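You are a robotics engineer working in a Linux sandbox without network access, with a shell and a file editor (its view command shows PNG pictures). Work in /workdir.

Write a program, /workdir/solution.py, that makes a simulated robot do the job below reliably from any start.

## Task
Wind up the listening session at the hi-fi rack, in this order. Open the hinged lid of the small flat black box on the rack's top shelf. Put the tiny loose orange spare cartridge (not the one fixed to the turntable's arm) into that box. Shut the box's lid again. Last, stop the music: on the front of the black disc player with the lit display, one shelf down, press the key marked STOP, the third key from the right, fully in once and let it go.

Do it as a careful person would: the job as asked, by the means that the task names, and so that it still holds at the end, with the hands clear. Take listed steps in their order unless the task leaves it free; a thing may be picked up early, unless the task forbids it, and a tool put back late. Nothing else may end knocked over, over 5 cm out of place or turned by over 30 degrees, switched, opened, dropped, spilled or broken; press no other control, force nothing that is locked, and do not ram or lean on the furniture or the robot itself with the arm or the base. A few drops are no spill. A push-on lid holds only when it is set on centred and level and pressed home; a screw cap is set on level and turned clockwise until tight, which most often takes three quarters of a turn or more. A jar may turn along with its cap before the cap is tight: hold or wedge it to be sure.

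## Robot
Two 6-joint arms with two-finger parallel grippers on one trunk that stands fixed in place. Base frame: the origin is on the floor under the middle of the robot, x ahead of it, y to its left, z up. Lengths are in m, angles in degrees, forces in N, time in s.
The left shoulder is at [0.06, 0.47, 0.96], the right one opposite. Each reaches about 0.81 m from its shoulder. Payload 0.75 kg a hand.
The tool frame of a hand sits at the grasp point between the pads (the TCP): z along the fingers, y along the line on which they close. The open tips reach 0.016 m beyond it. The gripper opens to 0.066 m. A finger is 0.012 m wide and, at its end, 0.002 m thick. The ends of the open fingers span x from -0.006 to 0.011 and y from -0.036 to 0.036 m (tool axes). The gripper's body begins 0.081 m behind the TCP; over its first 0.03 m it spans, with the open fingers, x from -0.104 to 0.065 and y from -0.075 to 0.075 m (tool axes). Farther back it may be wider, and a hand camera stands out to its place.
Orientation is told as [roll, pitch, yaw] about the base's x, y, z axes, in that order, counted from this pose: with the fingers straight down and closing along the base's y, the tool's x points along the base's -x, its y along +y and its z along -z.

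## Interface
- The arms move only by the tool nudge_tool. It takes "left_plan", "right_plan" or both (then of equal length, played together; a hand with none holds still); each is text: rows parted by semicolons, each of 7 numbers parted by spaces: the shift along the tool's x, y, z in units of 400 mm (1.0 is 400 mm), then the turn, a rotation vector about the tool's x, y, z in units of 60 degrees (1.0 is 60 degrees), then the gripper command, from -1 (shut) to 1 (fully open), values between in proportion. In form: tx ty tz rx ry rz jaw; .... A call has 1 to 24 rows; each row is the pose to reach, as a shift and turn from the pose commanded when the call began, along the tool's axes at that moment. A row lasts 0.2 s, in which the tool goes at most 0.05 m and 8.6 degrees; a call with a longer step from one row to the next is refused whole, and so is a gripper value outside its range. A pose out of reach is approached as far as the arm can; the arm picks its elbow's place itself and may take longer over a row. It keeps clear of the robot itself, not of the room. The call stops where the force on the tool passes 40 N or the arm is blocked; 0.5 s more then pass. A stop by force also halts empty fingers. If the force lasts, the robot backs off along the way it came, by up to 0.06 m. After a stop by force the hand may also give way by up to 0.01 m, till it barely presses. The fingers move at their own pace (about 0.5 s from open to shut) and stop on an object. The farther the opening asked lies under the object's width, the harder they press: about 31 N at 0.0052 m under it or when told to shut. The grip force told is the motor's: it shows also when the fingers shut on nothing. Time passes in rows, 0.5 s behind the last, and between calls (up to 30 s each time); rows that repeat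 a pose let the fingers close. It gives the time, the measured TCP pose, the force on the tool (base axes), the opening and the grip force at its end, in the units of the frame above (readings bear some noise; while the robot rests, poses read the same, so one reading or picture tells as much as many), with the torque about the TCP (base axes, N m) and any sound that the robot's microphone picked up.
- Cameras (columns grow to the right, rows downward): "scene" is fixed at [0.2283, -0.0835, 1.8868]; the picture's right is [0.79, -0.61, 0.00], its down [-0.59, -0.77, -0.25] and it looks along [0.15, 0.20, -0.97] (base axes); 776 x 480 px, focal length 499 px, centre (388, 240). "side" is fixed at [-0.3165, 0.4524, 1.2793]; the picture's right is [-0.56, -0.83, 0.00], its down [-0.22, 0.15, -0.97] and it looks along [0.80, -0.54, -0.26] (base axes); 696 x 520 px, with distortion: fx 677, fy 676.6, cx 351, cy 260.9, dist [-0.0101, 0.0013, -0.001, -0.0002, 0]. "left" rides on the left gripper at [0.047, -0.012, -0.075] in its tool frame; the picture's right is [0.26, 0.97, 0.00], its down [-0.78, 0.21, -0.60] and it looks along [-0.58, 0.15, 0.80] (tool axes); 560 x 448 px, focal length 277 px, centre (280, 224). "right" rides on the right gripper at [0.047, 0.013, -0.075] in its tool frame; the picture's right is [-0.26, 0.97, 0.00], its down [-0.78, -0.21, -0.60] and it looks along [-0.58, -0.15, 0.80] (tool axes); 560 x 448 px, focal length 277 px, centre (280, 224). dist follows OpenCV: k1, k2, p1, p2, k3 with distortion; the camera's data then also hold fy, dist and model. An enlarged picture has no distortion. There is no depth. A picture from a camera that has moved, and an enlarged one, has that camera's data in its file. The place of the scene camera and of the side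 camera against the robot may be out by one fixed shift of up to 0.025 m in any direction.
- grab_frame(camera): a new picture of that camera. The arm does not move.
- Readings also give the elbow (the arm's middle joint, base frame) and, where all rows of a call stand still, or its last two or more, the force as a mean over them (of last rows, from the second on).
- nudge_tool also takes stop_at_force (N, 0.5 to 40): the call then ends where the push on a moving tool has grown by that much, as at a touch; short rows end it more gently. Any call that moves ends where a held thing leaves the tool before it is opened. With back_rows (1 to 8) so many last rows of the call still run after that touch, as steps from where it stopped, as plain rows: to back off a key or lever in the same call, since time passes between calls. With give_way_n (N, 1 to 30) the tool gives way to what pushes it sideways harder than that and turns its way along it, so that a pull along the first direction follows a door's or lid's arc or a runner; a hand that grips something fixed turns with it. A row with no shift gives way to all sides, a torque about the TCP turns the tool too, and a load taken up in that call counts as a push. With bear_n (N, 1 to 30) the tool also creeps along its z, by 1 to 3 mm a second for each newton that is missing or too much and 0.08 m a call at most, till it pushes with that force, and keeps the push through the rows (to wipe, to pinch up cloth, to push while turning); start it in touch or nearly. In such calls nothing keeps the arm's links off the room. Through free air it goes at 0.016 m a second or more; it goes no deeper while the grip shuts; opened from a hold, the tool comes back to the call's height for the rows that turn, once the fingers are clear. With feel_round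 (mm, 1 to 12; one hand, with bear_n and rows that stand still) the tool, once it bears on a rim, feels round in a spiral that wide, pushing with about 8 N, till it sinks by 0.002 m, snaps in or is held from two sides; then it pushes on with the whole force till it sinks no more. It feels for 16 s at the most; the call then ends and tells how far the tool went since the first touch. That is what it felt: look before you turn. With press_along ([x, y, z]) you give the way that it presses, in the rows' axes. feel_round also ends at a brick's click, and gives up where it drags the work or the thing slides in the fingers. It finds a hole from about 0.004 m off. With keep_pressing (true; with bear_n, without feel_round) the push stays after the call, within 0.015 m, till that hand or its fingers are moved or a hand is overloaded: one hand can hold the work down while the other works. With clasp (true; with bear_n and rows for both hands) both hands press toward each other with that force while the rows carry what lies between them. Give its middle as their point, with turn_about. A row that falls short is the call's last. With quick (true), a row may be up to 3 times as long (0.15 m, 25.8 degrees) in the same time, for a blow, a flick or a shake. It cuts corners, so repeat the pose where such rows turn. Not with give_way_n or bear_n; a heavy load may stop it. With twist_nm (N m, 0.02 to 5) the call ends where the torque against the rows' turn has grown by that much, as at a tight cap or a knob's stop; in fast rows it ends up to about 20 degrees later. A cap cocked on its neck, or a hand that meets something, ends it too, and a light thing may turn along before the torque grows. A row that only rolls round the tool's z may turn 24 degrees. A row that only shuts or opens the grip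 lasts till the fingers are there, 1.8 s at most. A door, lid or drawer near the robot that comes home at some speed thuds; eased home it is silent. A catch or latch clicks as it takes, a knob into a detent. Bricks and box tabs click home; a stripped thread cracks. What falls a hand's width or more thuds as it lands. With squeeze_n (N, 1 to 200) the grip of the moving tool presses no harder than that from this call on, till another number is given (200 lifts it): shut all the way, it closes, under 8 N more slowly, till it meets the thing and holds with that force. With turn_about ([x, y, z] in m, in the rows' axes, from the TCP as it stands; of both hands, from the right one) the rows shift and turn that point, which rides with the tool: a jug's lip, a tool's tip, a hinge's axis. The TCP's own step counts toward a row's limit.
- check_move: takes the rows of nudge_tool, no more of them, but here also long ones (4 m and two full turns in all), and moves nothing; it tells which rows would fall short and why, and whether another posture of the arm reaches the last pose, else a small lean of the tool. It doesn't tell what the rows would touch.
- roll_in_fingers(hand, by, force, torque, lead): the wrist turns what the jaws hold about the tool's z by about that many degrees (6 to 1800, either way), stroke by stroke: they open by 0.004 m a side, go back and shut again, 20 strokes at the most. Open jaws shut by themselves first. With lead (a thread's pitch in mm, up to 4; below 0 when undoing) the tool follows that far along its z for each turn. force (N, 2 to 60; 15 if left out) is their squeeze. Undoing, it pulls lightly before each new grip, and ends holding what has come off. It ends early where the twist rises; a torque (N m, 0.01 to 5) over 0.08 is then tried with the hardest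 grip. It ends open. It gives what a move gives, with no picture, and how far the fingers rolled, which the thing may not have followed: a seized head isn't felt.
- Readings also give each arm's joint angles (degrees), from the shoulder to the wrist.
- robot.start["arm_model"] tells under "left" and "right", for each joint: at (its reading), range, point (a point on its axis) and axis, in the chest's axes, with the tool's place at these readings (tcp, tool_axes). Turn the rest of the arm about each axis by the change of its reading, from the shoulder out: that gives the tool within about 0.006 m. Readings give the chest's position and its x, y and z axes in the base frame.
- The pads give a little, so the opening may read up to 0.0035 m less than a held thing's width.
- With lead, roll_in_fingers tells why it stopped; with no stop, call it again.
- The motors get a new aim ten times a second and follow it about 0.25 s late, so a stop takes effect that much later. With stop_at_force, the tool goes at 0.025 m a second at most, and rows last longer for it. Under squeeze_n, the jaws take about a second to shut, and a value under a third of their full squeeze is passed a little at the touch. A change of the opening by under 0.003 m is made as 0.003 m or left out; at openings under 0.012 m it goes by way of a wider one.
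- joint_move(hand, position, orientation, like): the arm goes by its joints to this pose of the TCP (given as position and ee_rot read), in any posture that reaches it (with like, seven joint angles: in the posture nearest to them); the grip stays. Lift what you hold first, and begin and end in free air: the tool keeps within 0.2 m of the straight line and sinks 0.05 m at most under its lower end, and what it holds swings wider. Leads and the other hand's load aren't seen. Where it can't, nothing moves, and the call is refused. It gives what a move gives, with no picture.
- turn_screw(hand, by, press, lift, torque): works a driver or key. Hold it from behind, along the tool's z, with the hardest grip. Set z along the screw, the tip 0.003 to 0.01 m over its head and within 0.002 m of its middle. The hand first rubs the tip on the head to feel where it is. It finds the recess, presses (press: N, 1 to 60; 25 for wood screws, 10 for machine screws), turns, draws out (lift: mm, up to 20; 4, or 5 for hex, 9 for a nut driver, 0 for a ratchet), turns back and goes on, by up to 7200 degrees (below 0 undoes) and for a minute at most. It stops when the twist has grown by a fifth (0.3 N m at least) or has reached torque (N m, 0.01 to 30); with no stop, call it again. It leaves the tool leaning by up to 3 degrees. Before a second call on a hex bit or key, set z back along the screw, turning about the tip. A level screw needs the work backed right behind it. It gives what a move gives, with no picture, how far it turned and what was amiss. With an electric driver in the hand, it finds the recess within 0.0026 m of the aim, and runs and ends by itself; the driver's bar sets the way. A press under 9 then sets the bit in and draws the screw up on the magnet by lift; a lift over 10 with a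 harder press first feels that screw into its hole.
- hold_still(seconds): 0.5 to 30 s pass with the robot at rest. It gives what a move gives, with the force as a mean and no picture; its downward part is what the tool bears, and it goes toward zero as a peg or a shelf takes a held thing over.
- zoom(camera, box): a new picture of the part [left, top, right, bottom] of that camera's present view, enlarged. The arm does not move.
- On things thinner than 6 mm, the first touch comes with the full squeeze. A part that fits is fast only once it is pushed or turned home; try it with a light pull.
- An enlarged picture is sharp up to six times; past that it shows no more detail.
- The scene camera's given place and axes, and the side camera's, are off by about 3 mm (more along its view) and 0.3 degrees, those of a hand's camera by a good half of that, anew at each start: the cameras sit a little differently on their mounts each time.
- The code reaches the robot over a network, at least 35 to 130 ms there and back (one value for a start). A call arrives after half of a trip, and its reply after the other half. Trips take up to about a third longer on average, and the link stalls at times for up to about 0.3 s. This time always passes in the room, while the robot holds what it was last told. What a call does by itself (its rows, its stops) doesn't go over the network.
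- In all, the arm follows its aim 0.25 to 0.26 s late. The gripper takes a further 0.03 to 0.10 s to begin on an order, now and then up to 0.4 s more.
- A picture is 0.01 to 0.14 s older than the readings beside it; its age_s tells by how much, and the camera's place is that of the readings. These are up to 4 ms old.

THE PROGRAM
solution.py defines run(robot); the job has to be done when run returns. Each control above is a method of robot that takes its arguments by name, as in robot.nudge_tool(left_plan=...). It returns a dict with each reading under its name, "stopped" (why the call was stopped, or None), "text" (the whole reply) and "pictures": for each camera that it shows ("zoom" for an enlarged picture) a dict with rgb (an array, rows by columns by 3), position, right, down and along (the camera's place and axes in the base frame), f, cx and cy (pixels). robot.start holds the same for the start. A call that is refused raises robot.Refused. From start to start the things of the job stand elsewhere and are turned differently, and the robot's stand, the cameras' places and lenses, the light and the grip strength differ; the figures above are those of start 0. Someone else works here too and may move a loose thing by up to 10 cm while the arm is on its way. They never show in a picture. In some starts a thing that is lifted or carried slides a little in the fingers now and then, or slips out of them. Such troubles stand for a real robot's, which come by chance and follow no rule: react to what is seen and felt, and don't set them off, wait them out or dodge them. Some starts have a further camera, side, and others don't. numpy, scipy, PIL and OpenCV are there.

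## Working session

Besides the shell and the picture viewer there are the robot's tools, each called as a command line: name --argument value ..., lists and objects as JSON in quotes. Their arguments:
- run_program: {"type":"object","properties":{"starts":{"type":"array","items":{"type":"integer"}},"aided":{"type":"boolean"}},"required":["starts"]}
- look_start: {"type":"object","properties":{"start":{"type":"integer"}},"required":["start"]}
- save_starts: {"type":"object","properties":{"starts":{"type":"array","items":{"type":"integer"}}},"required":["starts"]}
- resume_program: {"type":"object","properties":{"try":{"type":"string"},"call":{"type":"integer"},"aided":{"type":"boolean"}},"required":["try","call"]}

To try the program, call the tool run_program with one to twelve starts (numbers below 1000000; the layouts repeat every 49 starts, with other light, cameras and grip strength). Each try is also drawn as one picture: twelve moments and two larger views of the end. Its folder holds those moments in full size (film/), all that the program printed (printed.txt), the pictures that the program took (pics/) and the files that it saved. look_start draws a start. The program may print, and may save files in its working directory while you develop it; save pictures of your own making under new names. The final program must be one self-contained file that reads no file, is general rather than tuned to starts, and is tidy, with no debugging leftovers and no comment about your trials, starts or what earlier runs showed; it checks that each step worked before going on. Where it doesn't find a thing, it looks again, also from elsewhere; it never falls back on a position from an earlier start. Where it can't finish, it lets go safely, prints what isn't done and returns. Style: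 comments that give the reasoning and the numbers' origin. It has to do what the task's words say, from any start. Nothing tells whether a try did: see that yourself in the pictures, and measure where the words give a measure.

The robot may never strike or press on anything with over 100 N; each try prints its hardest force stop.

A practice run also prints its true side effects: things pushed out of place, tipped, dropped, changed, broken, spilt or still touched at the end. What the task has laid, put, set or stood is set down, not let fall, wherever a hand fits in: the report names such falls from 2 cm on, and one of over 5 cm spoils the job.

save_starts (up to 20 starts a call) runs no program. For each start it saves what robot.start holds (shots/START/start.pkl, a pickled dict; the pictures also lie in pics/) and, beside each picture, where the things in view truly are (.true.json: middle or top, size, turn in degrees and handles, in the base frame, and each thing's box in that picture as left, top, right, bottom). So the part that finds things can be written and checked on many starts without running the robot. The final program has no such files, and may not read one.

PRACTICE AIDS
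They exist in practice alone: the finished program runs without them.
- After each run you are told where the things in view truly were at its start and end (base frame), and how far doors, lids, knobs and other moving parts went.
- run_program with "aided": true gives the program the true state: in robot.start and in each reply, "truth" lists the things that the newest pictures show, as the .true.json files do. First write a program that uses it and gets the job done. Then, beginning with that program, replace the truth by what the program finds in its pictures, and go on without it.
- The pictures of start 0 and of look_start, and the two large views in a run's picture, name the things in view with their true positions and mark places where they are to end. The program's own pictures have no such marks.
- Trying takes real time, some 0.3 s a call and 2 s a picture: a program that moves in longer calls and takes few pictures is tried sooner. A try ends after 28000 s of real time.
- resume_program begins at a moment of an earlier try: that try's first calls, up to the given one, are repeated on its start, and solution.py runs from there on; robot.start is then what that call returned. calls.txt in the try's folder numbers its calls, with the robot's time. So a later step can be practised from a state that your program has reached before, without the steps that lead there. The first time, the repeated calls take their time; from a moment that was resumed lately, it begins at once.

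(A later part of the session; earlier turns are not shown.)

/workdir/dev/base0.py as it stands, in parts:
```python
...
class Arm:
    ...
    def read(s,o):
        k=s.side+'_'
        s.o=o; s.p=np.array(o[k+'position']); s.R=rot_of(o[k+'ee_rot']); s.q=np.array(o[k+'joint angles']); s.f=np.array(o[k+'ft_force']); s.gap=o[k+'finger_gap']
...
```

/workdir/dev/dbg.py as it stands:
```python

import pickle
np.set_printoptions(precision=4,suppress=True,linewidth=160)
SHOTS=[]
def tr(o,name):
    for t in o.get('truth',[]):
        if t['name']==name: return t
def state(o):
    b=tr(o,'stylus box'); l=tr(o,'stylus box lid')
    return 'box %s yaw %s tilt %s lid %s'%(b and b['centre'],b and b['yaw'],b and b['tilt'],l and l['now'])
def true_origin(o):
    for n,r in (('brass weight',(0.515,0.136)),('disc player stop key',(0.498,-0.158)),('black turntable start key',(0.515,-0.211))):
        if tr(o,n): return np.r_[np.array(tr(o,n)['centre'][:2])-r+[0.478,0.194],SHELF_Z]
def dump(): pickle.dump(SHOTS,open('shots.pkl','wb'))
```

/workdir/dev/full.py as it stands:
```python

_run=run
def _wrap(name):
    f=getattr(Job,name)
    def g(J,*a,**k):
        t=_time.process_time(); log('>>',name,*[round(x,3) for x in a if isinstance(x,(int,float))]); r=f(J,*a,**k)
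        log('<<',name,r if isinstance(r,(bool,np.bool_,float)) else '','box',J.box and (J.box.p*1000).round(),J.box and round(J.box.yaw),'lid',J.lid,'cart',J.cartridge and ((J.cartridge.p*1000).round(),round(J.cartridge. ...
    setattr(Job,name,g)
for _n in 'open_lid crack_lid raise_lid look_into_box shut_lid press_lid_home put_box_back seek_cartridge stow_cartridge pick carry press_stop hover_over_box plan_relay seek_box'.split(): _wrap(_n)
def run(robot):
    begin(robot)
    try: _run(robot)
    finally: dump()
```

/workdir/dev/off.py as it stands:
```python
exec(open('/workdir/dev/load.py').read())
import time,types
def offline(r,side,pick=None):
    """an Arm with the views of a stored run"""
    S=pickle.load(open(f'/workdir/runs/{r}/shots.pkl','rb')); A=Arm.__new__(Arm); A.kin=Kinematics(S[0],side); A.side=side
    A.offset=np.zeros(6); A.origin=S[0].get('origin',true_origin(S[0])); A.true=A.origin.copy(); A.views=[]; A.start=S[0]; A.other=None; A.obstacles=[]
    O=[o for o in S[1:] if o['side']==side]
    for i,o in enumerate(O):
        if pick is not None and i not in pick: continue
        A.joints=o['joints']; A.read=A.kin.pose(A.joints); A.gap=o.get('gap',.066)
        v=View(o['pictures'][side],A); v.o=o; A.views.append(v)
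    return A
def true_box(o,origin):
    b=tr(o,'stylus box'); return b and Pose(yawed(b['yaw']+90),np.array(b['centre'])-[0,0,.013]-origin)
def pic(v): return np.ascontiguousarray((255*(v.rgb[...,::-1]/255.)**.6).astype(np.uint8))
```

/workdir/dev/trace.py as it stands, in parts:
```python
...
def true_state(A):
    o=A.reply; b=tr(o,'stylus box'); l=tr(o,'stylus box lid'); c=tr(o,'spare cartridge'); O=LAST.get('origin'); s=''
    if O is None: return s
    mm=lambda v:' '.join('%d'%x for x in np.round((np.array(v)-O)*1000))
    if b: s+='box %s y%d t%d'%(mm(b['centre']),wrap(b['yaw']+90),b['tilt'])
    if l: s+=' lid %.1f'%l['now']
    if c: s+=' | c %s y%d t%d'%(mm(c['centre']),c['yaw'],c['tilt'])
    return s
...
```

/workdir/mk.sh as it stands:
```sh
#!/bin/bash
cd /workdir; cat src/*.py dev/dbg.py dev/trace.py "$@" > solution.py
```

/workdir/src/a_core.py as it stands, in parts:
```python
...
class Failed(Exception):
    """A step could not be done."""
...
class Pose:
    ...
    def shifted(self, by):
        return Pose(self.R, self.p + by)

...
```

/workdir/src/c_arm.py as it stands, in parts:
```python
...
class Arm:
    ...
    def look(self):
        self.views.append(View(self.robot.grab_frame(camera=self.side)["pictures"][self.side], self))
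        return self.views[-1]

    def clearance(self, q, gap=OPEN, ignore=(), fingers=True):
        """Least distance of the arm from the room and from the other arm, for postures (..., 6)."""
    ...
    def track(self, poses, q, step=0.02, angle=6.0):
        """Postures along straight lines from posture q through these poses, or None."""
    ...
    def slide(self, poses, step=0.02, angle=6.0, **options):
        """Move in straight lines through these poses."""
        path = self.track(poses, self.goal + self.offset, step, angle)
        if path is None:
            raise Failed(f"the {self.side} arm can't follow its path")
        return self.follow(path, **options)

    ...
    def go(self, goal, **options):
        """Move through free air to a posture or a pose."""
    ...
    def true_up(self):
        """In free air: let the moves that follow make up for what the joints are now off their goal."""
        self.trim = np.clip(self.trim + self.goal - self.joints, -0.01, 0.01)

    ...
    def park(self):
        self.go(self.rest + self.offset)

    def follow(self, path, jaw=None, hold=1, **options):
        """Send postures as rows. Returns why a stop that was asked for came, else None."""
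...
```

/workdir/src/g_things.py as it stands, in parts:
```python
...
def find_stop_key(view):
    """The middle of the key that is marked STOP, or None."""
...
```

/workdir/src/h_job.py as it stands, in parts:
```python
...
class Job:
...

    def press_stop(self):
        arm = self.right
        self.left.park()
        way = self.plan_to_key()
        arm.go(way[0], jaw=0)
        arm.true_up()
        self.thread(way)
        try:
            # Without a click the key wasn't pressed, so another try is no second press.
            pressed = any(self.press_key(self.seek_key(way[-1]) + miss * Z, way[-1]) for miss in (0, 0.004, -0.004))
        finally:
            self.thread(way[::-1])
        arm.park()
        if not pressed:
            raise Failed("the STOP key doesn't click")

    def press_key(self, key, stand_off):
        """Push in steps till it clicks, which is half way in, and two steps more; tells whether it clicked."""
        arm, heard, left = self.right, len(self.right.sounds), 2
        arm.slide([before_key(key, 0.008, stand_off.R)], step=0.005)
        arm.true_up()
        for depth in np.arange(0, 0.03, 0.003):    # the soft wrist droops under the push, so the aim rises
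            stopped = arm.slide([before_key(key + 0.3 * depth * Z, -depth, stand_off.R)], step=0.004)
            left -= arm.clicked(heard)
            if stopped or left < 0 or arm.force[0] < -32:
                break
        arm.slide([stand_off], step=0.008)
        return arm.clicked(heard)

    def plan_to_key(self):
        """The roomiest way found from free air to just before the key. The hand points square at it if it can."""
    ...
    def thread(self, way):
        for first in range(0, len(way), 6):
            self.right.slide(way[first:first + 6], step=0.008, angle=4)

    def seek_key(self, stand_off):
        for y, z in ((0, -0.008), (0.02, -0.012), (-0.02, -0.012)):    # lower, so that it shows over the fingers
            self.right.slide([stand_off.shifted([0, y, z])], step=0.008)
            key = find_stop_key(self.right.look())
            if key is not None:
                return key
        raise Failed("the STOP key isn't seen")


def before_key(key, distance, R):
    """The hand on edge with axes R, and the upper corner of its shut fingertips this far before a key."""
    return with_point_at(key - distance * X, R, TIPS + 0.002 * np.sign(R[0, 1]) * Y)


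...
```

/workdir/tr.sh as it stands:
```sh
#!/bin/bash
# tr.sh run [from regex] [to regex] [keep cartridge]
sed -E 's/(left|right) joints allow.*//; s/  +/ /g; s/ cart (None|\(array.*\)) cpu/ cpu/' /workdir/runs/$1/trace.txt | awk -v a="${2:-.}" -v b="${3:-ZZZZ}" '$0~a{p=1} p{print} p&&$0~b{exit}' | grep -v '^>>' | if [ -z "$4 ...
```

```bash
cd /workdir && python3 - <<'EOF'
s=open('src/h_job.py').read()
a=s.index('    def press_stop(self):'); b=s.index('    def press_key(')
s=s[:a]+'''    def press_stop(self):
        arm = self.right
        self.left.park()
        way = self.plan_to_key()
        arm.go(way[0], jaw=0)
        arm.true_up()
        self.thread(way)
        try:
            # Without a click the key wasn't pressed, so another try is no second press.
            if not any(self.press_key(self.seek_key(way[-1]) + miss * Z, way[-1]) for miss in (0, 0.004, -0.004)):
                raise Failed("the STOP key doesn't click")
        finally:
            self.back_out(way)

    def back_out(self, way):
        """Where the slot is tight the hand may jam on its way up, so it then rests under the shelf, touching nothing."""
        arm = self.right
        arm.slide(way[:-3:-1], step=0.008)
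        for first in range(len(way) - 3, 0, -3):
            path = arm.track(way[first::-1][:3], arm.goal + arm.offset, 0.008, 4)
            if path is None or arm.clearance(path, 0).min() < 0.007 or arm.follow(path):
                return
        arm.park()

'''+s[b:]
a=s.index('    def seek_key(self'); b=s.index('def before_key(')
s=s[:a]+'''    def seek_key(self, stand_off):
        for aside, down in ((0.022, 0.010), (0.032, 0.006), (0.014, 0.014)):    # so that it shows past the fingers
            self.right.slide([stand_off.shifted(-aside * stand_off.R[:, 0] - down * Z)], step=0.008)
            key = find_stop_key(self.right.look())
            if key is not None:
                return key
        raise Failed("the STOP key isn't seen")


'''+s[b:]
open('src/h_job.py','w').write(s)
s=open('dev/full.py').read()
s=s.replace("open_lid crack_lid","open_lid crack_lid get_under_lid lower_lid press_key seek_key")
s=s.replace("r if isinstance(r,(bool,np.bool_,float)) else ''","r if isinstance(r,(bool,np.bool_,float,np.ndarray)) else ''")
open('dev/full.py','w').write(s)
s=open('dev/trace.py').read()
s=s.replace("    if c: s+=","    k=tr(o,'disc player stop key')\n    if k and k['now']>1e-4: s+=' KEY %.1f'%(k['now']*1000)\n    if c: s+=")
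open('dev/trace.py','w').write(s)
EOF
./mk.sh dev/full.py
```

```text
(no output)
```

run_program --starts '[3,0]' --aided true

```text
start 3: the program ran to its end; ended at 325 s after 160 calls; force stops 0; side effects: none; picture: runs/030_start3/film.png
truly, at the start (base frame, m): stylus box lid middle [0.479, 0.295, 0.916], turned to -0.0 degrees (shut 0.0, open 105.0); spare cartridge middle [0.452, -0.075, 0.893], turned 14.0 degrees; stylus box middle [0.48, 0.295, 0.899], turned -90.0 degrees; disc player stop key middle [0.498, -0.108, 0.701], slid to -0.0 (shut 0.0, open 0.002); brass weight middle [0.515, 0.186, 0.986], turned -90.0 degrees; fir cone middle [0.551, -0.728, 0.967], turned -96.0 degrees; black turntable start key middle [0.515, -0.161, 0.98], slid to -0.0 (shut 0.0, open 0.002); black turntable speed key middle [0.515, -0.121, 0.98], slid to -0.0 (shut 0.0, open 0.002)
truly, at the end (base frame, m): stylus box lid middle [0.478, 0.292, 0.916], turned to -0.0 degrees (shut 0.0, open 105.0); spare cartridge middle [0.465, 0.296, 0.899], turned 75.0 degrees; stylus box middle [0.479, 0.292, 0.899], turned -86.0 degrees; disc player stop key middle [0.498, -0.108, 0.701], slid to -0.0 (shut 0.0, open 0.002)
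truly, parts that move: stylus box lid turns from 0 (shut) to 105 (open) degrees: -0 at the start, -0 to 90.7 on the way, -0 at the end; disc player stop key slides from 0 (shut) to 2 (open) mm: -0 at the start, -0 to 2 on the way, -0 at the end; black turntable start key slides from 0 (shut) to 2 (open) mm: -0 at the start, -0 to -0 on the way, -0 at the end; black turntable speed key slides from 0 (shut) to 2 (open) mm: -0 at the start, -0 to -0 on the way, -0 at the end; turntable lid turns from 0 (shut) to 75 (open) degrees: -0 at the start, -0 to -0 on the way, -0 at the end; black turntable platter turns from 0 (shut) to 360 (open) degrees: -0 at the start, -0 to -0 on the way, 0 at the end; disc tray slides from 0 (shut) to 150 (open) mm: 0 at the start, 0 to 0 on the way, 0 at the end; disc player open key slides from 0 (shut) to 2 (open) mm: -0 at the start, -0 to -0 on the way, -0 at the end
Done.

start 0: the program ran to its end; ended at 369 s after 174 calls; force stops 0; side effects: none; picture: runs/030_start0/film.png
truly, at the start (base frame, m): stylus box lid middle [0.475, 0.267, 0.916], turned to -0.0 degrees (shut 0.0, open 105.0); spare cartridge middle [0.453, -0.126, 0.893], turned -163.0 degrees; stylus box middle [0.476, 0.267, 0.899], turned -90.0 degrees; disc player stop key middle [0.498, -0.158, 0.701], slid to -0.0 (shut 0.0, open 0.002); brass weight middle [0.515, 0.136, 0.986], turned -90.0 degrees; black turntable start key middle [0.515, -0.211, 0.98], slid to -0.0 (shut 0.0, open 0.002); black turntable speed key middle [0.515, -0.171, 0.98], slid to -0.0 (shut 0.0, open 0.002); fir cone middle [0.551, -0.778, 0.967], turned -96.0 degrees
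truly, at the end (base frame, m): stylus box lid middle [0.478, 0.265, 0.916], turned to -0.0 degrees (shut 0.0, open 105.0); spare cartridge middle [0.466, 0.274, 0.899], turned -105.0 degrees; stylus box middle [0.479, 0.265, 0.899], turned -86.0 degrees; disc player stop key middle [0.498, -0.158, 0.701], slid to -0.0 (shut 0.0, open 0.002); black turntable start key middle [0.515, -0.211, 0.98], slid to -0.0 (shut 0.0, open 0.002)
truly, parts that move: stylus box lid turns from 0 (shut) to 105 (open) degrees: -0 at the start, -0 to 89.9 on the way, -0 at the end; disc player stop key slides from 0 (shut) to 2 (open) mm: -0 at the start, -0 to 2 on the way, -0 at the end; black turntable start key slides from 0 (shut) to 2 (open) mm: -0 at the start, -0 to -0 on the way, -0 at the end; black turntable speed key slides from 0 (shut) to 2 (open) mm: -0 at the start, -0 to -0 on the way, -0 at the end; turntable lid turns from 0 (shut) to 75 (open) degrees: -0 at the start, -0 to -0 on the way, -0 at the end; black turntable platter turns from 0 (shut) to 360 (open) degrees: -0 at the start, -0 to -0 on the way, 0 at the end; disc tray slides from 0 (shut) to 150 (open) mm: 0 at the start, 0 to 0 on the way, 0 at the end; disc player open key slides from 0 (shut) to 2 (open) mm: -0 at the start, -0 to -0 on the way, -0 at the end
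Done.
```

```bash
cd /workdir && ./tr.sh 030_start0 crack_lid 'raise_lid' ; ./tr.sh 030_start0 'lower_lid' '<< shut_lid'; ./tr.sh 030_start0 'press_stop' | grep -v '^thread\|^back_out'| sed -E 's/\| box[-0-9 yt]* lid [-0-9.]*//'
```

```text
crack_lid:945 l n22 t112 tip 50 167 18 h-90 d-3 g0 f -15 -3 7 | box 52 71 13 y-96 t0 lid -0.0 
crack_lid:946 l n4 t113 tip 49 145 11 h-89 d-3 g0 f 17 4 -11 | box 52 71 13 y-96 t0 lid -0.0 
crack_lid:949 l n9 t116 tip 51 120 17 h-89 d-3 g0 f 13 11 -10 | box 59 60 13 y-90 t0 lid -0.0 
crack_lid:949 l n2 t117 tip 51 119 16 h-88 d-3 g0 f 13 14 -10 | box 60 60 13 y-90 t0 lid -0.0 
crack_lid:949 l n2 t118 tip 52 119 17 h-88 d-3 g0 f 11 17 -10 | box 61 60 13 y-90 t1 lid -0.0 
crack_lid:949 l n2 t119 tip 53 119 17 h-88 d-3 g0 f 11 21 -11 | box 61 60 14 y-90 t1 lid -0.0 
crack_lid:949 l n2 t120 tip 54 119 17 h-87 d-3 g0 f 6 23 -9 | box 62 60 14 y-90 t1 lid -0.0 
crack_lid:949 l n2 t121 tip 56 119 16 h-87 d-3 g0 f 6 26 -10 | box 64 59 14 y-90 t1 lid -0.0 
crack_lid:955 l n4 t122 tip 58 119 24 h-87 d-4 g17 f 13 25 -13 | box 64 59 15 y-90 t2 lid 3.7 
crack_lid:956 l n7 t124 tip 49 134 29 h-90 d-4 g17 f -13 -3 5 | box 60 62 13 y-88 t0 lid 3.9 
<< crack_lid 0.11866819613025575 box [50. 73. 0.] -96 lid 0 cpu 0.3
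get_under:965 l n3 t125 tip 50 134 23 h-90 d-2 g0 f -14 -2 5 | box 60 62 13 y-88 t0 lid 3.9 
get_under:966 l n7 t127 tip 51 120 19 h-89 d-2 g0 f 12 13 -9 | box 60 60 13 y-90 t0 lid 2.6 
get_under:967 l n4 t129 tip 52 119 23 h-88 d0 g17 f 18 11 -13 | box 60 60 16 y-90 t2 lid 3.2 
get_under:968 l n8 t131 tip 52 118 28 h-89 d25 g16 f 0 5 -7 | box 61 61 14 y-90 t1 lid 9.0 
<< get_under_lid True box [50. 73. 0.] -96 lid 0 cpu 0.1
lower_lid:1022 l n20 t219 tip 59 31 170 h-89 d58 g31 f -23 7 -8 | box 61 67 13 y-90 t0 lid 89.9 
lower_lid:1023 l n3 t220 tip 59 29 150 h-90 d58 g31 f 24 -5 7 | box 61 67 13 y-90 t0 lid 89.9 
lower_lid:1026 l n23 t225 tip 58 87 69 h-89 d28 g31 f 3 -1 5 | box 61 67 13 y-90 t0 lid 33.5 
lower_lid:1028 l n7 t227 tip 56 132 91 h-89 d28 g31 f 0 -1 -8 | box 61 67 13 y-90 t0 lid 30.1 
<< lower_lid box [58. 65. -0.] -90 lid 28 cpu 0.2
press_lid:1034 l n32 t235 tip 57 91 108 h-80 d65 g19 f -11 2 -1 | box 61 67 13 y-90 t0 lid 30.1 
press_lid:1037 l n14 t238 tip 60 90 40 h-79 d64 g19 f 4 0 10 | box 61 66 13 y-90 t0 lid 2.3 
press_lid:1037 l n2 t239 tip 61 89 39 h-78 d64 g19 f 7 0 15 | box 62 66 13 y-90 t0 lid 1.9 
press_lid:1037 l n2 t240 tip 62 89 38 h-77 d64 g19 f 7 0 16 | box 63 65 13 y-90 t0 lid 1.3 
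press_lid:1037 l n2 t241 tip 62 89 37 h-77 d64 g19 f 6 0 17 | box 63 65 13 y-90 t0 lid 0.1 heard: click
press_lid:1041 l n4 t243 tip 61 90 64 h-78 d64 g19 f 0 -1 -8 | box 62 66 13 y-90 t0 lid -0.0 
<< press_lid_home True box [58. 65. -0.] -90 lid 0 cpu 0.2
tour:850 l n23 t248 tip -42 81 158 h-19 d62 g65 f 14 -6 4 | box 62 66 13 y-90 t0 lid -0.0 
<< look_into_box box [60. 66. 0.] -90 lid 0 cpu 0.5
<< shut_lid box [60. 66. 0.] -90 lid 0 cpu 0.9
press_sto:1166 l n2 t296 tip -226 287 294 h7 d82 g57 f 2 -1 -7  
press_sto:1168 r n16 t304 tip -73 -355 100 h0 d61 g0 f 0 0 4  
seek_key:1227 r n5 t328 tip -1 -332 -200 h0 d25 g0 f -6 -11 10  
<< seek_key [ 0.018 -0.3567 -0.1855] box [-2. 73. 0.] 4 lid 0 cpu 0.1
press_key:1191 r n7 t330 tip 7 -358 -195 h0 d26 g0 f 4 9 -14  
press_key:1194 r n4 t332 tip 16 -359 -192 h0 d25 g0 f -6 -4 1  
press_key:1194 r n2 t332 tip 18 -357 -190 h0 d25 g0 f -5 -5 -2  KEY 0.8 
press_key:1194 r n2 t334 tip 19 -356 -190 h0 d25 g0 f -8 -4 -5  KEY 2.0 heard: click
press_key:1194 r n2 t334 tip 20 -355 -190 h0 d25 g0 f -10 -5 -6  KEY 2.0 
press_key:1194 r n2 t336 tip 21 -354 -191 h0 d26 g0 f -11 -4 -1  KEY 2.0 
press_key:1198 r n5 t337 tip -1 -356 -187 h0 d24 g0 f 7 8 -14  
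<< press_key True box [-2. 73. 0.] 4 lid 0 cpu 0.1
<< press_stop box [-2. 73. 0.] 4 lid 0 cpu 5.5
```

run_program --starts '[2,6,1,9]' --aided true

```text
start 2: the program ran to its end; ended at 298 s after 136 calls; force stops 1, the hardest at 43 N; side effects: stylus box was pushed out of place; picture: runs/031_start2/film.png
truly, at the start (base frame, m): stylus box lid middle [0.392, 0.167, 0.916], turned to -0.0 degrees (shut 0.0, open 105.0); spare cartridge middle [0.357, -0.18, 0.893], turned -90.0 degrees; stylus box middle [0.391, 0.167, 0.899], turned 85.0 degrees; disc player stop key middle [0.398, -0.258, 0.701], slid to -0.0 (shut 0.0, open 0.002); brass weight middle [0.415, 0.036, 0.986], turned -90.0 degrees; black turntable speed key middle [0.415, -0.271, 0.98], slid to -0.0 (shut 0.0, open 0.002); black turntable start key middle [0.415, -0.311, 0.98], slid to -0.0 (shut 0.0, open 0.002); turntable lid middle [0.571, -0.146, 1.028], turned to -0.0 degrees (shut 0.0, open 75.0); record middle [0.59, -0.096, 0.995], turned -90.0 degrees; black turntable platter middle [0.59, -0.096, 0.981], turned to -0.0 degrees (shut 0.0, open 360.0); black turntable middle [0.577, -0.146, 0.952], turned -90.0 degrees
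truly, at the end (base frame, m): stylus box lid middle [0.443, 0.097, 0.973], turned to 95.0 degrees (shut 0.0, open 105.0); spare cartridge middle [0.451, 0.181, 0.899], turned -109.0 degrees; stylus box middle [0.443, 0.165, 0.899], turned 180.0 degrees; disc player stop key middle [0.398, -0.258, 0.701], slid to -0.0 (shut 0.0, open 0.002); brass weight middle [0.415, 0.036, 0.986], turned -90.0 degrees; black turntable start key middle [0.415, -0.311, 0.98], slid to -0.0 (shut 0.0, open 0.002); black turntable speed key middle [0.415, -0.271, 0.98], slid to -0.0 (shut 0.0, open 0.002); record middle [0.59, -0.096, 0.995], turned -90.0 degrees; black turntable platter middle [0.59, -0.096, 0.981], turned to 0.0 degrees (shut 0.0, open 360.0); turntable lid middle [0.571, -0.146, 1.028], turned to -0.0 degrees (shut 0.0, open 75.0); disc tray middle [0.491, -0.025, 0.726], slid to 0.0 (shut 0.0, open 0.15); black turntable middle [0.577, -0.146, 0.952], turned -90.0 degrees
truly, parts that move: stylus box lid turns from 0 (shut) to 105 (open) degrees: -0 at the start, -0 to 95.9 on the way, 95 at the end; disc player stop key slides from 0 (shut) to 2 (open) mm: -0 at the start, -0 to -0 on the way, -0 at the end; black turntable speed key slides from 0 (shut) to 2 (open) mm: -0 at the start, -0 to -0 on the way, -0 at the end; black turntable start key slides from 0 (shut) to 2 (open) mm: -0 at the start, -0 to -0 on the way, -0 at the end; turntable lid turns from 0 (shut) to 75 (open) degrees: -0 at the start, -0 to -0 on the way, -0 at the end; black turntable platter turns from 0 (shut) to 360 (open) degrees: -0 at the start, -0 to -0 on the way, 0 at the end; disc player open key slides from 0 (shut) to 2 (open) mm: -0 at the start, -0 to -0 on the way, -0 at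 the end; disc tray slides from 0 (shut) to 150 (open) mm: 0 at the start, 0 to 0 on the way, 0 at the end
Stopped, as the lid doesn't shut. Not done: shut the lid; put the box back; press STOP.

start 6: the program ran to its end; ended at 202 s after 99 calls; force stops 0; side effects: stylus box was pushed out of place; picture: runs/031_start6/film.png
truly, at the start (base frame, m): stylus box lid middle [0.501, 0.306, 0.916], turned to -0.0 degrees (shut 0.0, open 105.0); spare cartridge middle [0.503, -0.066, 0.893], turned 1.0 degrees; stylus box middle [0.502, 0.306, 0.899], turned -77.0 degrees; disc player stop key middle [0.548, -0.108, 0.701], slid to -0.0 (shut 0.0, open 0.002); brass weight middle [0.565, 0.186, 0.986], turned -90.0 degrees; fir cone middle [0.601, -0.728, 0.967], turned -96.0 degrees; black turntable start key middle [0.565, -0.161, 0.98], slid to -0.0 (shut 0.0, open 0.002)
truly, at the end (base frame, m): stylus box lid middle [0.59, 0.251, 0.973], turned to 86.9 degrees (shut 0.0, open 105.0); spare cartridge middle [0.599, 0.326, 0.899], turned -21.0 degrees; stylus box middle [0.59, 0.311, 0.899], turned 180.0 degrees; disc player stop key middle [0.548, -0.108, 0.701], slid to -0.0 (shut 0.0, open 0.002); brass weight middle [0.565, 0.186, 0.986], turned -90.0 degrees; fir cone middle [0.59, 0.085, 0.791], turned -86.0 degrees; record middle [0.74, 0.054, 0.995], turned -90.0 degrees; black turntable platter middle [0.74, 0.054, 0.981], turned to 0.0 degrees (shut 0.0, open 360.0); turntable lid middle [0.721, 0.004, 1.028], turned to -0.0 degrees (shut 0.0, open 75.0); disc player power key middle [0.548, 0.185, 0.675], slid to -0.0 (shut 0.0, open 0.002); disc tray middle [0.641, 0.125, 0.726], slid to 0.0 (shut 0.0, open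 0.15); black turntable middle [0.727, 0.004, 0.952], turned -90.0 degrees; fir cone middle [0.645, 0.012, 0.79], turned -93.0 degrees
truly, parts that move: stylus box lid turns from 0 (shut) to 105 (open) degrees: -0 at the start, -0 to 86.9 on the way, 86.9 at the end; disc player stop key slides from 0 (shut) to 2 (open) mm: -0 at the start, -0 to -0 on the way, -0 at the end; black turntable start key slides from 0 (shut) to 2 (open) mm: -0 at the start, -0 to -0 on the way, -0 at the end; black turntable platter turns from 0 (shut) to 360 (open) degrees: -0 at the start, -0 to -0 on the way, 0 at the end; turntable lid turns from 0 (shut) to 75 (open) degrees: -0 at the start, -0 to -0 on the way, -0 at the end; black turntable speed key slides from 0 (shut) to 2 (open) mm: -0 at the start, -0 to -0 on the way, -0 at the end; disc tray slides from 0 (shut) to 150 (open) mm: 0 at the start, 0 to 0 on the way, 0 at the end; disc player open key slides from 0 (shut) to 2 (open) mm: -0 at the start, -0 to -0 on the way, -0 at the end
Stopped, as a pose is out of the left arm's reach. Not done: shut the lid; put the box back; press STOP.

start 1: the program ran to its end; ended at 249 s after 122 calls; force stops 1, the hardest at 40 N; side effects: stylus box was pushed out of place; picture: runs/031_start1/film.png
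truly, at the start (base frame, m): stylus box lid middle [0.537, 0.215, 0.916], turned to -0.0 degrees (shut 0.0, open 105.0); spare cartridge middle [0.449, -0.179, 0.893], turned 110.0 degrees; stylus box middle [0.538, 0.215, 0.899], turned -85.0 degrees; disc player stop key middle [0.498, -0.208, 0.701], slid to -0.0 (shut 0.0, open 0.002); brass weight middle [0.515, 0.086, 0.986], turned -90.0 degrees; black turntable speed key middle [0.515, -0.221, 0.98], slid to -0.0 (shut 0.0, open 0.002); black turntable start key middle [0.515, -0.261, 0.98], slid to -0.0 (shut 0.0, open 0.002); turntable lid middle [0.671, -0.096, 1.028], turned to -0.0 degrees (shut 0.0, open 75.0); record middle [0.69, -0.046, 0.995], turned -90.0 degrees; black turntable platter middle [0.69, -0.046, 0.981], turned to -0.0 degrees (shut 0.0, open 360.0)
truly, at the end (base frame, m): stylus box lid middle [0.547, 0.147, 0.973], turned to 95.9 degrees (shut 0.0, open 105.0); spare cartridge middle [0.475, -0.084, 0.893], turned 106.0 degrees; stylus box middle [0.547, 0.216, 0.899], turned 180.0 degrees; disc player stop key middle [0.498, -0.208, 0.701], slid to -0.0 (shut 0.0, open 0.002); black turntable start key middle [0.515, -0.261, 0.98], slid to -0.0 (shut 0.0, open 0.002); black turntable speed key middle [0.515, -0.221, 0.98], slid to -0.0 (shut 0.0, open 0.002)
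truly, parts that move: stylus box lid turns from 0 (shut) to 105 (open) degrees: -0 at the start, -0 to 95.9 on the way, 95.9 at the end; disc player stop key slides from 0 (shut) to 2 (open) mm: -0 at the start, -0 to -0 on the way, -0 at the end; black turntable speed key slides from 0 (shut) to 2 (open) mm: -0 at the start, -0 to -0 on the way, -0 at the end; black turntable start key slides from 0 (shut) to 2 (open) mm: -0 at the start, -0 to -0 on the way, -0 at the end; turntable lid turns from 0 (shut) to 75 (open) degrees: -0 at the start, -0 to -0 on the way, -0 at the end; black turntable platter turns from 0 (shut) to 360 (open) degrees: -0 at the start, -0 to -0 on the way, 0 at the end; disc tray slides from 0 (shut) to 150 (open) mm: 0 at the start, 0 to 0 on the way, 0 at the end; disc player open key slides from 0 (shut) to 2 (open) mm: -0 at the start, -0 to -0 on the way, -0 at the end
Stopped, as the cartridge is out of reach. Not done: put the cartridge into the box; shut the lid; put the box back; press STOP.

start 9: the program ran to its end; ended at 338 s after 160 calls; force stops 0; side effects: none; picture: runs/031_start9/film.png
truly, at the start (base frame, m): stylus box lid middle [0.446, 0.219, 0.916], turned to -0.0 degrees (shut 0.0, open 105.0); spare cartridge middle [0.407, -0.13, 0.893], turned -90.0 degrees; stylus box middle [0.445, 0.219, 0.899], turned 94.0 degrees; disc player stop key middle [0.448, -0.208, 0.701], slid to -0.0 (shut 0.0, open 0.002); brass weight middle [0.465, 0.086, 0.986], turned -90.0 degrees; black turntable speed key middle [0.465, -0.221, 0.98], slid to -0.0 (shut 0.0, open 0.002); black turntable start key middle [0.465, -0.261, 0.98], slid to -0.0 (shut 0.0, open 0.002); turntable lid middle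 [0.621, -0.096, 1.028], turned to -0.0 degrees (shut 0.0, open 75.0); record middle [0.64, -0.046, 0.995], turned -90.0 degrees; black turntable platter middle [0.64, -0.046, 0.981], turned to -0.0 degrees (shut 0.0, open 360.0); black turntable middle [0.627, -0.096, 0.952], turned -90.0 degrees; fir cone middle [0.49, -0.015, 0.791], turned -86.0 degrees; fir cone middle [0.5, -0.19, 0.789], turned -88.0 degrees; fir cone middle [0.545, -0.088, 0.79], turned -93.0 degrees
truly, at the end (base frame, m): stylus box lid middle [0.442, 0.226, 0.916], turned to -0.0 degrees (shut 0.0, open 105.0); spare cartridge middle [0.457, 0.216, 0.899], turned 171.0 degrees; stylus box middle [0.441, 0.226, 0.899], turned 102.0 degrees; disc player stop key middle [0.448, -0.208, 0.701], slid to -0.0 (shut 0.0, open 0.002); black turntable start key middle [0.465, -0.261, 0.98], slid to -0.0 (shut 0.0, open 0.002); black turntable speed key middle [0.465, -0.221, 0.98], slid to -0.0 (shut 0.0, open 0.002)
truly, parts that move: stylus box lid turns from 0 (shut) to 105 (open) degrees: -0 at the start, -0 to 90 on the way, -0 at the end; disc player stop key slides from 0 (shut) to 2 (open) mm: -0 at the start, -0 to 2 on the way, -0 at the end; black turntable speed key slides from 0 (shut) to 2 (open) mm: -0 at the start, -0 to -0 on the way, -0 at the end; black turntable start key slides from 0 (shut) to 2 (open) mm: -0 at the start, -0 to -0 on the way, -0 at the end; turntable lid turns from 0 (shut) to 75 (open) degrees: -0 at the start, -0 to -0 on the way, -0 at the end; black turntable platter turns from 0 (shut) to 360 (open) degrees: -0 at the start, -0 to -0 on the way, 0 at the end; disc tray slides from 0 (shut) to 150 (open) mm: 0 at the start, 0 to 0 on the way,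 0 at the end; disc player open key slides from 0 (shut) to 2 (open) mm: -0 at the start, -0 to -0 on the way, -0 at the end
Done.
```

```bash
cd /workdir; ./tr.sh 031_start2 '<< stow_cart' | head -60; echo; ./tr.sh 031_start6 '<< open_lid' ZZZ 1 | tail -8; echo; ./tr.sh 031_start1 '<< open_lid' ZZZ 1; grep -h 'CAL\|STOP' runs/031_*/trace.txt | cut -c1-220
```

```text
<< stow_cartridge box [63. 74. -0.] -90 lid 70.0 cpu 2.9
lower_lid:1022 l n16 t194 tip 60 78 174 h-88 d57 g32 f -11 5 -4 | box 65 71 13 y-90 t0 lid 95.0 stops so far: 1, the hardest at 43 N
lower_lid:1023 l n3 t195 tip 61 79 156 h-87 d57 g32 f 2 -1 7 | box 65 71 13 y-90 t0 lid 95.0 stops so far: 1, the hardest at 43 N
lower_lid:1026 l n20 t199 tip 66 96 71 h-89 d27 g32 f 0 0 5 | box 65 71 13 y-90 t0 lid 95.0 stops so far: 1, the hardest at 43 N
lower_lid:1028 l n7 t201 tip 68 141 99 h-89 d27 g32 f 0 -2 -8 | box 65 71 13 y-90 t0 lid 95.0 stops so far: 1, the hardest at 43 N
<< lower_lid box [63. 74. -0.] -90 lid 28 cpu 0.2
press_lid:1034 l n33 t209 tip 63 88 119 h-77 d64 g20 f -13 8 -5 | box 65 71 13 y-90 t0 lid 95.0 stops so far: 1, the hardest at 43 N
press_lid:1037 l n14 t213 tip 63 89 43 h-77 d64 g20 f 1 -1 5 | box 65 71 13 y-90 t0 lid 95.0 stops so far: 1, the hardest at 43 N
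press_lid:1037 l n2 t214 tip 64 88 38 h-77 d64 g20 f 2 0 6 | box 65 71 13 y-90 t0 lid 95.0 stops so far: 1, the hardest at 43 N
press_lid:1037 l n2 t215 tip 64 88 34 h-77 d64 g20 f 2 0 4 | box 65 71 13 y-90 t0 lid 95.0 stops so far: 1, the hardest at 43 N
press_lid:1037 l n2 t216 tip 64 88 30 h-77 d64 g20 f 1 0 5 | box 65 71 13 y-90 t0 lid 95.0 stops so far: 1, the hardest at 43 N
press_lid:1037 l n2 t217 tip 64 87 26 h-77 d64 g20 f 0 0 4 | box 65 71 13 y-90 t0 lid 95.0 stops so far: 1, the hardest at 43 N
press_lid:1041 l n3 t218 tip 63 87 61 h-75 d64 g20 f 0 0 -8 | box 65 71 13 y-90 t0 lid 95.0 stops so far: 1, the hardest at 43 N
<< press_lid_home False box [63. 74. -0.] -90 lid 0 cpu 0.2
tour:850 l n27 t225 tip -41 81 162 h-18 d61 g66 f 9 -9 1 | box 65 71 13 y-90 t0 lid 95.0 stops so far: 1, the hardest at 43 N
<< look_into_box box [63. 74. -0.] -89 lid 95.0 cpu 1.6
lower_lid:1022 l n21 t231 tip 60 23 171 h-88 d58 g32 f -10 6 -4 | box 65 71 13 y-90 t0 lid 95.0 stops so far: 1, the hardest at 43 N
lower_lid:1023 l n4 t233 tip 61 22 153 h-88 d58 g32 f 12 -8 6 | box 65 71 13 y-90 t0 lid 95.0 stops so far: 1, the hardest at 43 N
lower_lid:1026 l n26 t239 tip 65 97 71 h-89 d27 g32 f 0 0 5 | box 65 71 13 y-90 t0 lid 95.0 stops so far: 1, the hardest at 43 N
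lower_lid:1028 l n7 t241 tip 66 144 98 h-88 d27 g32 f 0 -2 -8 | box 65 71 13 y-90 t0 lid 95.0 stops so far: 1, the hardest at 43 N
<< lower_lid box [63. 74. -0.] -89 lid 28 cpu 0.3
press_lid:1034 l n23 t246 tip 62 89 118 h-77 d64 g20 f -12 7 -5 | box 65 71 13 y-90 t0 lid 95.0 stops so far: 1, the hardest at 43 N
press_lid:1037 l n14 t250 tip 63 88 42 h-77 d64 g20 f 2 0 6 | box 65 71 13 y-90 t0 lid 95.0 stops so far: 1, the hardest at 43 N
press_lid:1037 l n2 t251 tip 64 88 38 h-77 d64 g20 f 1 0 6 | box 65 71 13 y-90 t0 lid 95.0 stops so far: 1, the hardest at 43 N
press_lid:1037 l n2 t252 tip 63 88 34 h-77 d64 g20 f 2 0 6 | box 65 71 13 y-90 t0 lid 95.0 stops so far: 1, the hardest at 43 N
press_lid:1037 l n2 t253 tip 63 89 31 h-77 d64 g20 f 2 -1 5 | box 65 71 13 y-90 t0 lid 95.0 stops so far: 1, the hardest at 43 N
press_lid:1037 l n2 t254 tip 63 88 27 h-77 d64 g20 f 2 0 6 | box 65 71 13 y-90 t0 lid 95.0 stops so far: 1, the hardest at 43 N
press_lid:1037 l n2 t255 tip 63 87 24 h-78 d64 g20 f 0 0 6 | box 65 71 13 y-90 t0 lid 95.0 stops so far: 1, the hardest at 43 N
press_lid:1041 l n3 t256 tip 63 87 60 h-76 d64 g20 f 1 0 -8 | box 65 71 13 y-90 t0 lid 95.0 stops so far: 1, the hardest at 43 N
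<< press_lid_home False box [63. 74. -0.] -89 lid 0 cpu 0.3
tour:850 l n27 t263 tip -41 82 163 h-19 d61 g65 f 5 -6 -1 | box 65 71 13 y-90 t0 lid 95.0 stops so far: 1, the hardest at 43 N
<< look_into_box box [63. 74. -0.] -89 lid 69.0 cpu 1.5
lower_lid:1022 l n16 t268 tip 62 82 171 h-87 d58 g32 f -14 6 -7 | box 65 71 13 y-90 t0 lid 95.0 stops so far: 1, the hardest at 43 N
lower_lid:1023 l n3 t269 tip 62 82 157 h-87 d57 g32 f 2 0 6 | box 65 71 13 y-90 t0 lid 95.0 stops so far: 1, the hardest at 43 N
lower_lid:1026 l n19 t274 tip 64 96 69 h-89 d27 g32 f 2 0 5 | box 65 71 13 y-90 t0 lid 95.0 stops so far: 1, the hardest at 43 N
lower_lid:1028 l n7 t276 tip 63 141 94 h-89 d27 g32 f 3 -2 -7 | box 65 71 13 y-90 t0 lid 95.0 stops so far: 1, the hardest at 43 N
<< lower_lid box [63. 74. -0.] -89 lid 28 cpu 0.2
press_lid:1034 l n24 t281 tip 62 90 117 h-76 d64 g20 f 2 0 6 | box 65 71 13 y-90 t0 lid 95.0 stops so far: 1, the hardest at 43 N
press_lid:1037 l n14 t285 tip 63 89 42 h-76 d64 g20 f 1 0 6 | box 65 71 13 y-90 t0 lid 95.0 stops so far: 1, the hardest at 43 N
press_lid:1037 l n2 t286 tip 63 88 39 h-77 d64 g20 f 1 -1 6 | box 65 71 13 y-90 t0 lid 95.0 stops so far: 1, the hardest at 43 N
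press_lid:1037 l n2 t287 tip 63 88 34 h-77 d64 g20 f 2 -1 5 | box 65 71 13 y-90 t0 lid 95.0 stops so far: 1, the hardest at 43 N
press_lid:1037 l n2 t288 tip 63 88 31 h-77 d64 g20 f 2 -2 7 | box 65 71 13 y-90 t0 lid 95.0 stops so far: 1, the hardest at 43 N
press_lid:1037 l n2 t289 tip 64 88 27 h-77 d64 g20 f 1 0 5 | box 65 71 13 y-90 t0 lid 95.0 stops so far: 1, the hardest at 43 N
press_lid:1037 l n2 t290 tip 65 88 24 h-76 d64 g20 f 2 0 6 | box 65 71 13 y-90 t0 lid 95.0 stops so far: 1, the hardest at 43 N
press_lid:1041 l n3 t291 tip 64 87 59 h-74 d64 g20 f 0 0 -8 | box 65 71 13 y-90 t0 lid 95.0 stops so far: 1, the hardest at 43 N
<< press_lid_home False box [63. 74. -0.] -89 lid 0 cpu 0.2
tour:850 l n27 t298 tip -40 79 162 h-18 d61 g65 f 7 -8 0 | box 65 71 13 y-90 t0 lid 95.0 stops so far: 1, the hardest at 43 N
<< look_into_box box [63. 74. -0.] -90 lid 70.0 cpu 1.5

carry:1151 l n48 t192 tip 70 76 44 h-20 d55 g26 f -16 2 -2 | box 61 66 13 y-90 t0 lid 86.9 | c 70 81 42 y-21 t10 
carry:1154 l n7 t194 tip 70 78 16 h-19 d54 g26 f 0 -1 8 | box 62 67 13 y-90 t0 lid 86.9 | c 71 82 15 y-21 t9 
let_go:1158 l n3 t196 tip 70 78 16 h-19 d54 g41 f 2 0 0 | box 62 67 13 y-90 t0 lid 86.9 | c 71 82 13 y-21 t0 
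let_go:1160 l n7 t198 tip 56 84 49 h-19 d55 g41 f 17 -4 -2 | box 62 67 13 y-90 t0 lid 86.9 | c 71 82 13 y-21 t0 
<< carry box [63. 65. -0.] -90 lid 88.0 cpu 0.3
tour:850 l n14 t202 tip -37 81 158 h-19 d62 g65 f -14 4 -7 | box 62 67 13 y-90 t0 lid 86.9 | c 71 82 13 y-21 t0 
<< look_into_box box [63. 63. -0.] -90 lid 87.0 cpu 2.0
<< stow_cartridge box [63. 63. -0.] -90 lid 87.0 cpu 2.9

<< open_lid box [68. 73. -0.] -90 lid 96.0 cpu 7.2
stow_cart:1109 r n2 t198 tip -228 -626 303 h8 d79 g66 f 1 0 0 | box 69 72 13 y-90 t0 lid 95.9 | c -29 -323 7 y110 t0 stops so far: 1, the hardest at 40 N
stow_cart:1112 l n14 t202 tip -227 331 300 h-3 d79 g65 f 2 -2 -8 | box 69 72 13 y-90 t0 lid 95.9 | c -29 -323 7 y110 t0 stops so far: 1, the hardest at 40 N
<< plan_relay box [68. 73. -0.] -90 lid 96.0 cpu 1.8
pick:1134 r n32 t211 tip -43 -328 41 h15 d45 g66 f -8 -9 2 | box 69 72 13 y-90 t0 lid 95.9 | c -29 -323 7 y110 t0 stops so far: 1, the hardest at 40 N
pick:1139 r n4 t213 tip -38 -328 24 h15 d45 g49 f 0 3 6 | box 69 72 13 y-90 t0 lid 95.9 | c -29 -323 7 y110 t0 stops so far: 1, the hardest at 40 N
pick:1141 r n5 t214 tip -28 -323 8 h16 d45 g49 f -9 -7 3 | box 69 72 13 y-90 t0 lid 95.9 | c -29 -323 7 y110 t0 stops so far: 1, the hardest at 40 N
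pick:1142 r n3 t216 tip -27 -322 8 h16 d45 g15 f -7 -7 3 | box 69 72 13 y-90 t0 lid 95.9 | c -28 -319 8 y107 t0 stops so far: 1, the hardest at 40 N
<< pick True box [68. 73. -0.] -90 lid 96.0 cpu 0.5
carry:1151 r n16 t220 tip -22 -164 18 h15 d45 g15 f -9 -16 0 | box 69 72 13 y-90 t0 lid 95.9 | c -21 -161 19 y106 t0 stops so far: 1, the hardest at 40 N
carry:1154 r n3 t221 tip -20 -164 8 h14 d44 g15 f 1 3 6 | box 69 72 13 y-90 t0 lid 95.9 | c -20 -161 9 y106 t1 stops so far: 1, the hardest at 40 N
let_go:1158 r n3 t222 tip -20 -164 7 h14 d44 g29 f 2 3 4 | box 69 72 13 y-90 t0 lid 95.9 | c -20 -161 7 y106 t0 stops so far: 1, the hardest at 40 N
let_go:1160 r n6 t224 tip -38 -168 35 h14 d45 g29 f 10 17 -5 | box 69 72 13 y-90 t0 lid 95.9 | c -20 -161 7 y106 t0 stops so far: 1, the hardest at 40 N
<< carry box [68. 73. -0.] -90 lid 96.0 cpu 0.1
stow_cart:1109 r n34 t232 tip -224 -627 297 h10 d80 g29 f -6 1 -13 | box 69 72 13 y-90 t0 lid 95.9 | c -20 -161 7 y106 t0 stops so far: 1, the hardest at 40 N
pick:1134 l n34 t241 tip -40 -171 53 h17 d43 g65 f 1 -4 4 | box 69 72 13 y-90 t0 lid 95.9 | c -8 -209 7 y106 t0 stops so far: 1, the hardest at 40 N
<< pick False box [68. 73. -0.] -90 lid 96.0 cpu 0.4
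stow_cart:1109 r n2 t242 tip -223 -628 298 h10 d80 g29 f -2 1 -5 | box 69 72 13 y-90 t0 lid 95.9 | c -3 -228 7 y106 t0 stops so far: 1, the hardest at 40 N
stow_cart:1112 l n30 t249 tip -229 331 298 h-3 d79 g65 f 7 -1 8 | box 69 72 13 y-90 t0 lid 95.9 | c -3 -228 7 y106 t0 stops so far: 1, the hardest at 40 N
<< plan_relay box [68. 73. -0.] -90 lid 96.0 cpu 2.1
CAL left 7 [-0.3   0.02  0.02  0.94  0.64  1.34] [-4.  -2.  -2.5] 1.8212602816330339
CAL right 6 [-0.53  0.05  0.05  1.79 -0.71 -4.33] [ 1.5  7.5 -3. ] 0.18856944245421503
crack_lid:955    l n4  t174 tip 67 123 20 h-86 d-4 g12 f 2 4 -2 | box 65 60 15 y-90 t1 lid 2.6 | c -29 -323 7 y110 t0 STOP stopped in row 2 (left hand): the force on the tool passed its limit a stops so far: 1, the harde
CAL left 7 [-1.17  0.34  0.34  2.42 -2.79  1.24] [13.  -2.  -7.5] 1.420565473423723
CAL right 6 [ 0.27 -0.03 -0.03 -0.67  0.61  1.93] [-2.  -0.5 -4. ] 0.264234660940922
crack_lid:955    l n4  t133 tip 59 123 20 h-87 d-4 g12 f 0 0 -1 | box 61 60 15 y-90 t1 lid 2.6 | c -21 -274 7 y-90 t0 STOP stopped in row 2 (left hand): the force on the tool passed its limit a stops so far: 1, the harde
CAL left 7 [ 0.23  0.12  0.12 -1.87 -0.44 -0.28] [ 4.   8.5 -1.5] 1.4785167982238714
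CAL right 6 [ 0.73  0.05  0.05 -2.52 -0.51  1.31] [2.5 1.  1. ] 0.1890751429737733
CAL left 7 [ 0.58  0.15  0.15 -2.72  0.07  0.57] [ 1.   5.5 -0.5] 0.7596277906148784
CAL right 6 [-0.47  0.16  0.16  2.5  -0.06 -1.03] [-2.5  8.5 -5. ] 0.26440725527843867
```

```bash
cd /workdir && for r in 030_start3 030_start0 031_start1 031_start2 031_start6 031_start9; do echo $r; grep 'CAL left\|<< crack_lid\|<< get_under\|<< open_lid' runs/$r/trace.txt | cut -c1-70; ./tr.sh $r 'raise_lid:' '<< raise_lid' | tail -3 | cut -c1-100; done; cat dev/e12.py
```

```text
030_start3
CAL left 7 [ 0.02  0.04  0.04  0.01 -2.   -3.32] [ 5.  -0.5 -2.5] 1.82
<< crack_lid 0.12023941649301914 box [53. 67.  0.] -94 lid 0 cart None
<< get_under_lid True box [53. 67.  0.] -94 lid 0 cart None cpu 0.1
<< open_lid  box [56. 68. -0.] -89 lid 91.0 cart None cpu 4.7
raise_lid:982 l n18 t135 tip 52 17 75 h-89 d26 g45 f 1 2 5 | box 57 67 13 y-90 t0 lid 90.7 
raise_lid:983 l n6 t137 tip 52 110 90 h-90 d26 g45 f -13 -3 -2 | box 57 67 13 y-90 t0 lid 90.7 
<< raise_lid box [53. 69. 0.] -90 lid 92 cpu 0.1
030_start0
CAL left 7 [ 0.14  0.1   0.1  -1.1   1.01 -1.48] [-1.5  2.  -5. ] 1.39
<< crack_lid 0.11866819613025575 box [50. 73.  0.] -96 lid 0 cart None
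<< get_under_lid True box [50. 73.  0.] -96 lid 0 cart None cpu 0.1
<< open_lid  box [59. 65. -0.] -90 lid 90.0 cart None cpu 4.5
raise_lid:982 l n18 t138 tip 49 18 76 h-89 d26 g45 f 3 1 4 | box 61 67 13 y-90 t0 lid 89.9 
raise_lid:983 l n6 t140 tip 47 110 92 h-90 d25 g45 f 0 0 -8 | box 61 67 13 y-90 t0 lid 89.9 
<< raise_lid box [50. 69. 0.] -90 lid 92 cpu 0.1
031_start1
CAL left 7 [-0.3   0.02  0.02  0.94  0.64  1.34] [-4.  -2.  -2.5] 1.82
<< crack_lid 0.12038006926179445 box [51. 66.  0.] -89 lid 0 cart None
<< get_under_lid False box [51. 66.  0.] -89 lid 0 cart None cpu 0.1
<< crack_lid 0.12054655932037536 box [52. 63.  0.] -89 lid 0 cart None
<< get_under_lid True box [52. 63.  0.] -89 lid 0 cart None cpu 0.1
<< open_lid  box [68. 73. -0.] -90 lid 96.0 cart None cpu 7.2
raise_lid:982 l n18 t189 tip 53 16 80 h-88 d26 g44 f -12 6 1 | box 69 72 13 y-90 t0 lid 95.9 stops s
raise_lid:983 l n6 t191 tip 50 108 96 h-89 d26 g44 f 19 -2 -4 | box 69 72 13 y-90 t0 lid 95.9 stops 
<< raise_lid box [52. 69. 0.] -90 lid 92 cpu 0.1
031_start2
CAL left 7 [-1.17  0.34  0.34  2.42 -2.79  1.24] [13.  -2.  -7.5] 1.42
<< crack_lid 0.12149041559451827 box [49. 67.  0.] -92 lid 0 cart None
<< get_under_lid True box [49. 67.  0.] -92 lid 0 cart None cpu 0.1
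<< open_lid  box [61. 75. -0.] -90 lid 98.0 cart None cpu 5.7
raise_lid:982 l n18 t148 tip 48 17 77 h-89 d25 g44 f -10 9 2 | box 64 72 13 y-90 t0 lid 95.9 stops s
raise_lid:983 l n6 t150 tip 45 110 94 h-89 d25 g45 f 13 -5 -5 | box 64 72 13 y-90 t0 lid 95.9 stops 
<< raise_lid box [49. 69. 0.] -90 lid 92 cpu 0.1
031_start6
CAL left 7 [ 0.23  0.12  0.12 -1.87 -0.44 -0.28] [ 4.   8.5 -1.5] 1.47
<< crack_lid 0.11477071799635527 box [55. 69.  0.] -95 lid 0 cart None
<< get_under_lid True box [55. 69.  0.] -95 lid 0 cart None cpu 0.1
<< open_lid  box [63. 65. -0.] -90 lid 88.0 cart None cpu 6.2
raise_lid:982 l n18 t160 tip 55 17 76 h-89 d26 g44 f 4 2 5 | box 61 66 13 y-90 t0 lid 86.8 
raise_lid:983 l n6 t162 tip 54 110 96 h-89 d26 g44 f -21 -5 0 | box 61 66 13 y-90 t0 lid 86.9 
<< raise_lid box [55. 69. 0.] -90 lid 92 cpu 0.1
031_start9
CAL left 7 [ 0.58  0.15  0.15 -2.72  0.07  0.57] [ 1.   5.5 -0.5] 0.75
<< crack_lid 0.11675504541003312 box [53. 64.  0.] -86 lid 0 cart None
<< get_under_lid True box [53. 64.  0.] -86 lid 0 cart None cpu 0.1
<< open_lid  box [52. 66. -0.] -91 lid 90.0 cart None cpu 4.6
raise_lid:982 l n18 t136 tip 51 16 69 h-90 d26 g44 f -14 7 2 | box 52 67 13 y-90 t0 lid 90.0 
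raise_lid:983 l n6 t138 tip 49 109 85 h-90 d26 g44 f 15 -2 -5 | box 52 67 13 y-90 t0 lid 90.0 
<< raise_lid box [53. 69. 0.] -90 lid 92 cpu 0.1
exec(open('/workdir/dev/off.py').read())
r=sys.argv[1]; A=offline(r,'left'); calibrate(A,0.03); calibrate(A,0.01); out=[]
for i,v in enumerate(A.views):
    l=tr(v.o,'stylus box lid')
    if not l or l["now"]<2: continue
    T=true_box(v.o,A.true); t=time.time(); b=find_open_box(v,Pose(yawed(-90),[0.05,0.068,0]),0.05); bb=b or T; a=lid_angle(v,bb)
    f=v.lid.copy(); f[max(0,int(a)-8):int(a)+9]=-1
    print(i,v.o['who'],'true',(T.p*1000).round(),round(T.yaw),l['now'],'| found',b and ((b.p*1000).round(1),round(b.yaw,1)),'fit %.2f lid %d %.2f next %.2f@%d  %.1fs'%(v.fit,a,v.lid.max(),f.max(),f.argmax(),time.time()-t))
    im=pic(v)
    for P in (bb@RIM_EDGES[0],(bb@lid_frame(a))@LID_EDGES[0][0]):
        for u in v.pixels(P): cv2.circle(im,tuple(np.clip(u,-999,999).astype(int)),1,(0,255,0),-1)
    out.append(im)
while len(out)%3: out.append(out[0]*0)
cv2.imwrite('pics/m.png',np.vstack([np.hstack(out[i:i+3]) for i in range(0,len(out),3)]))
```

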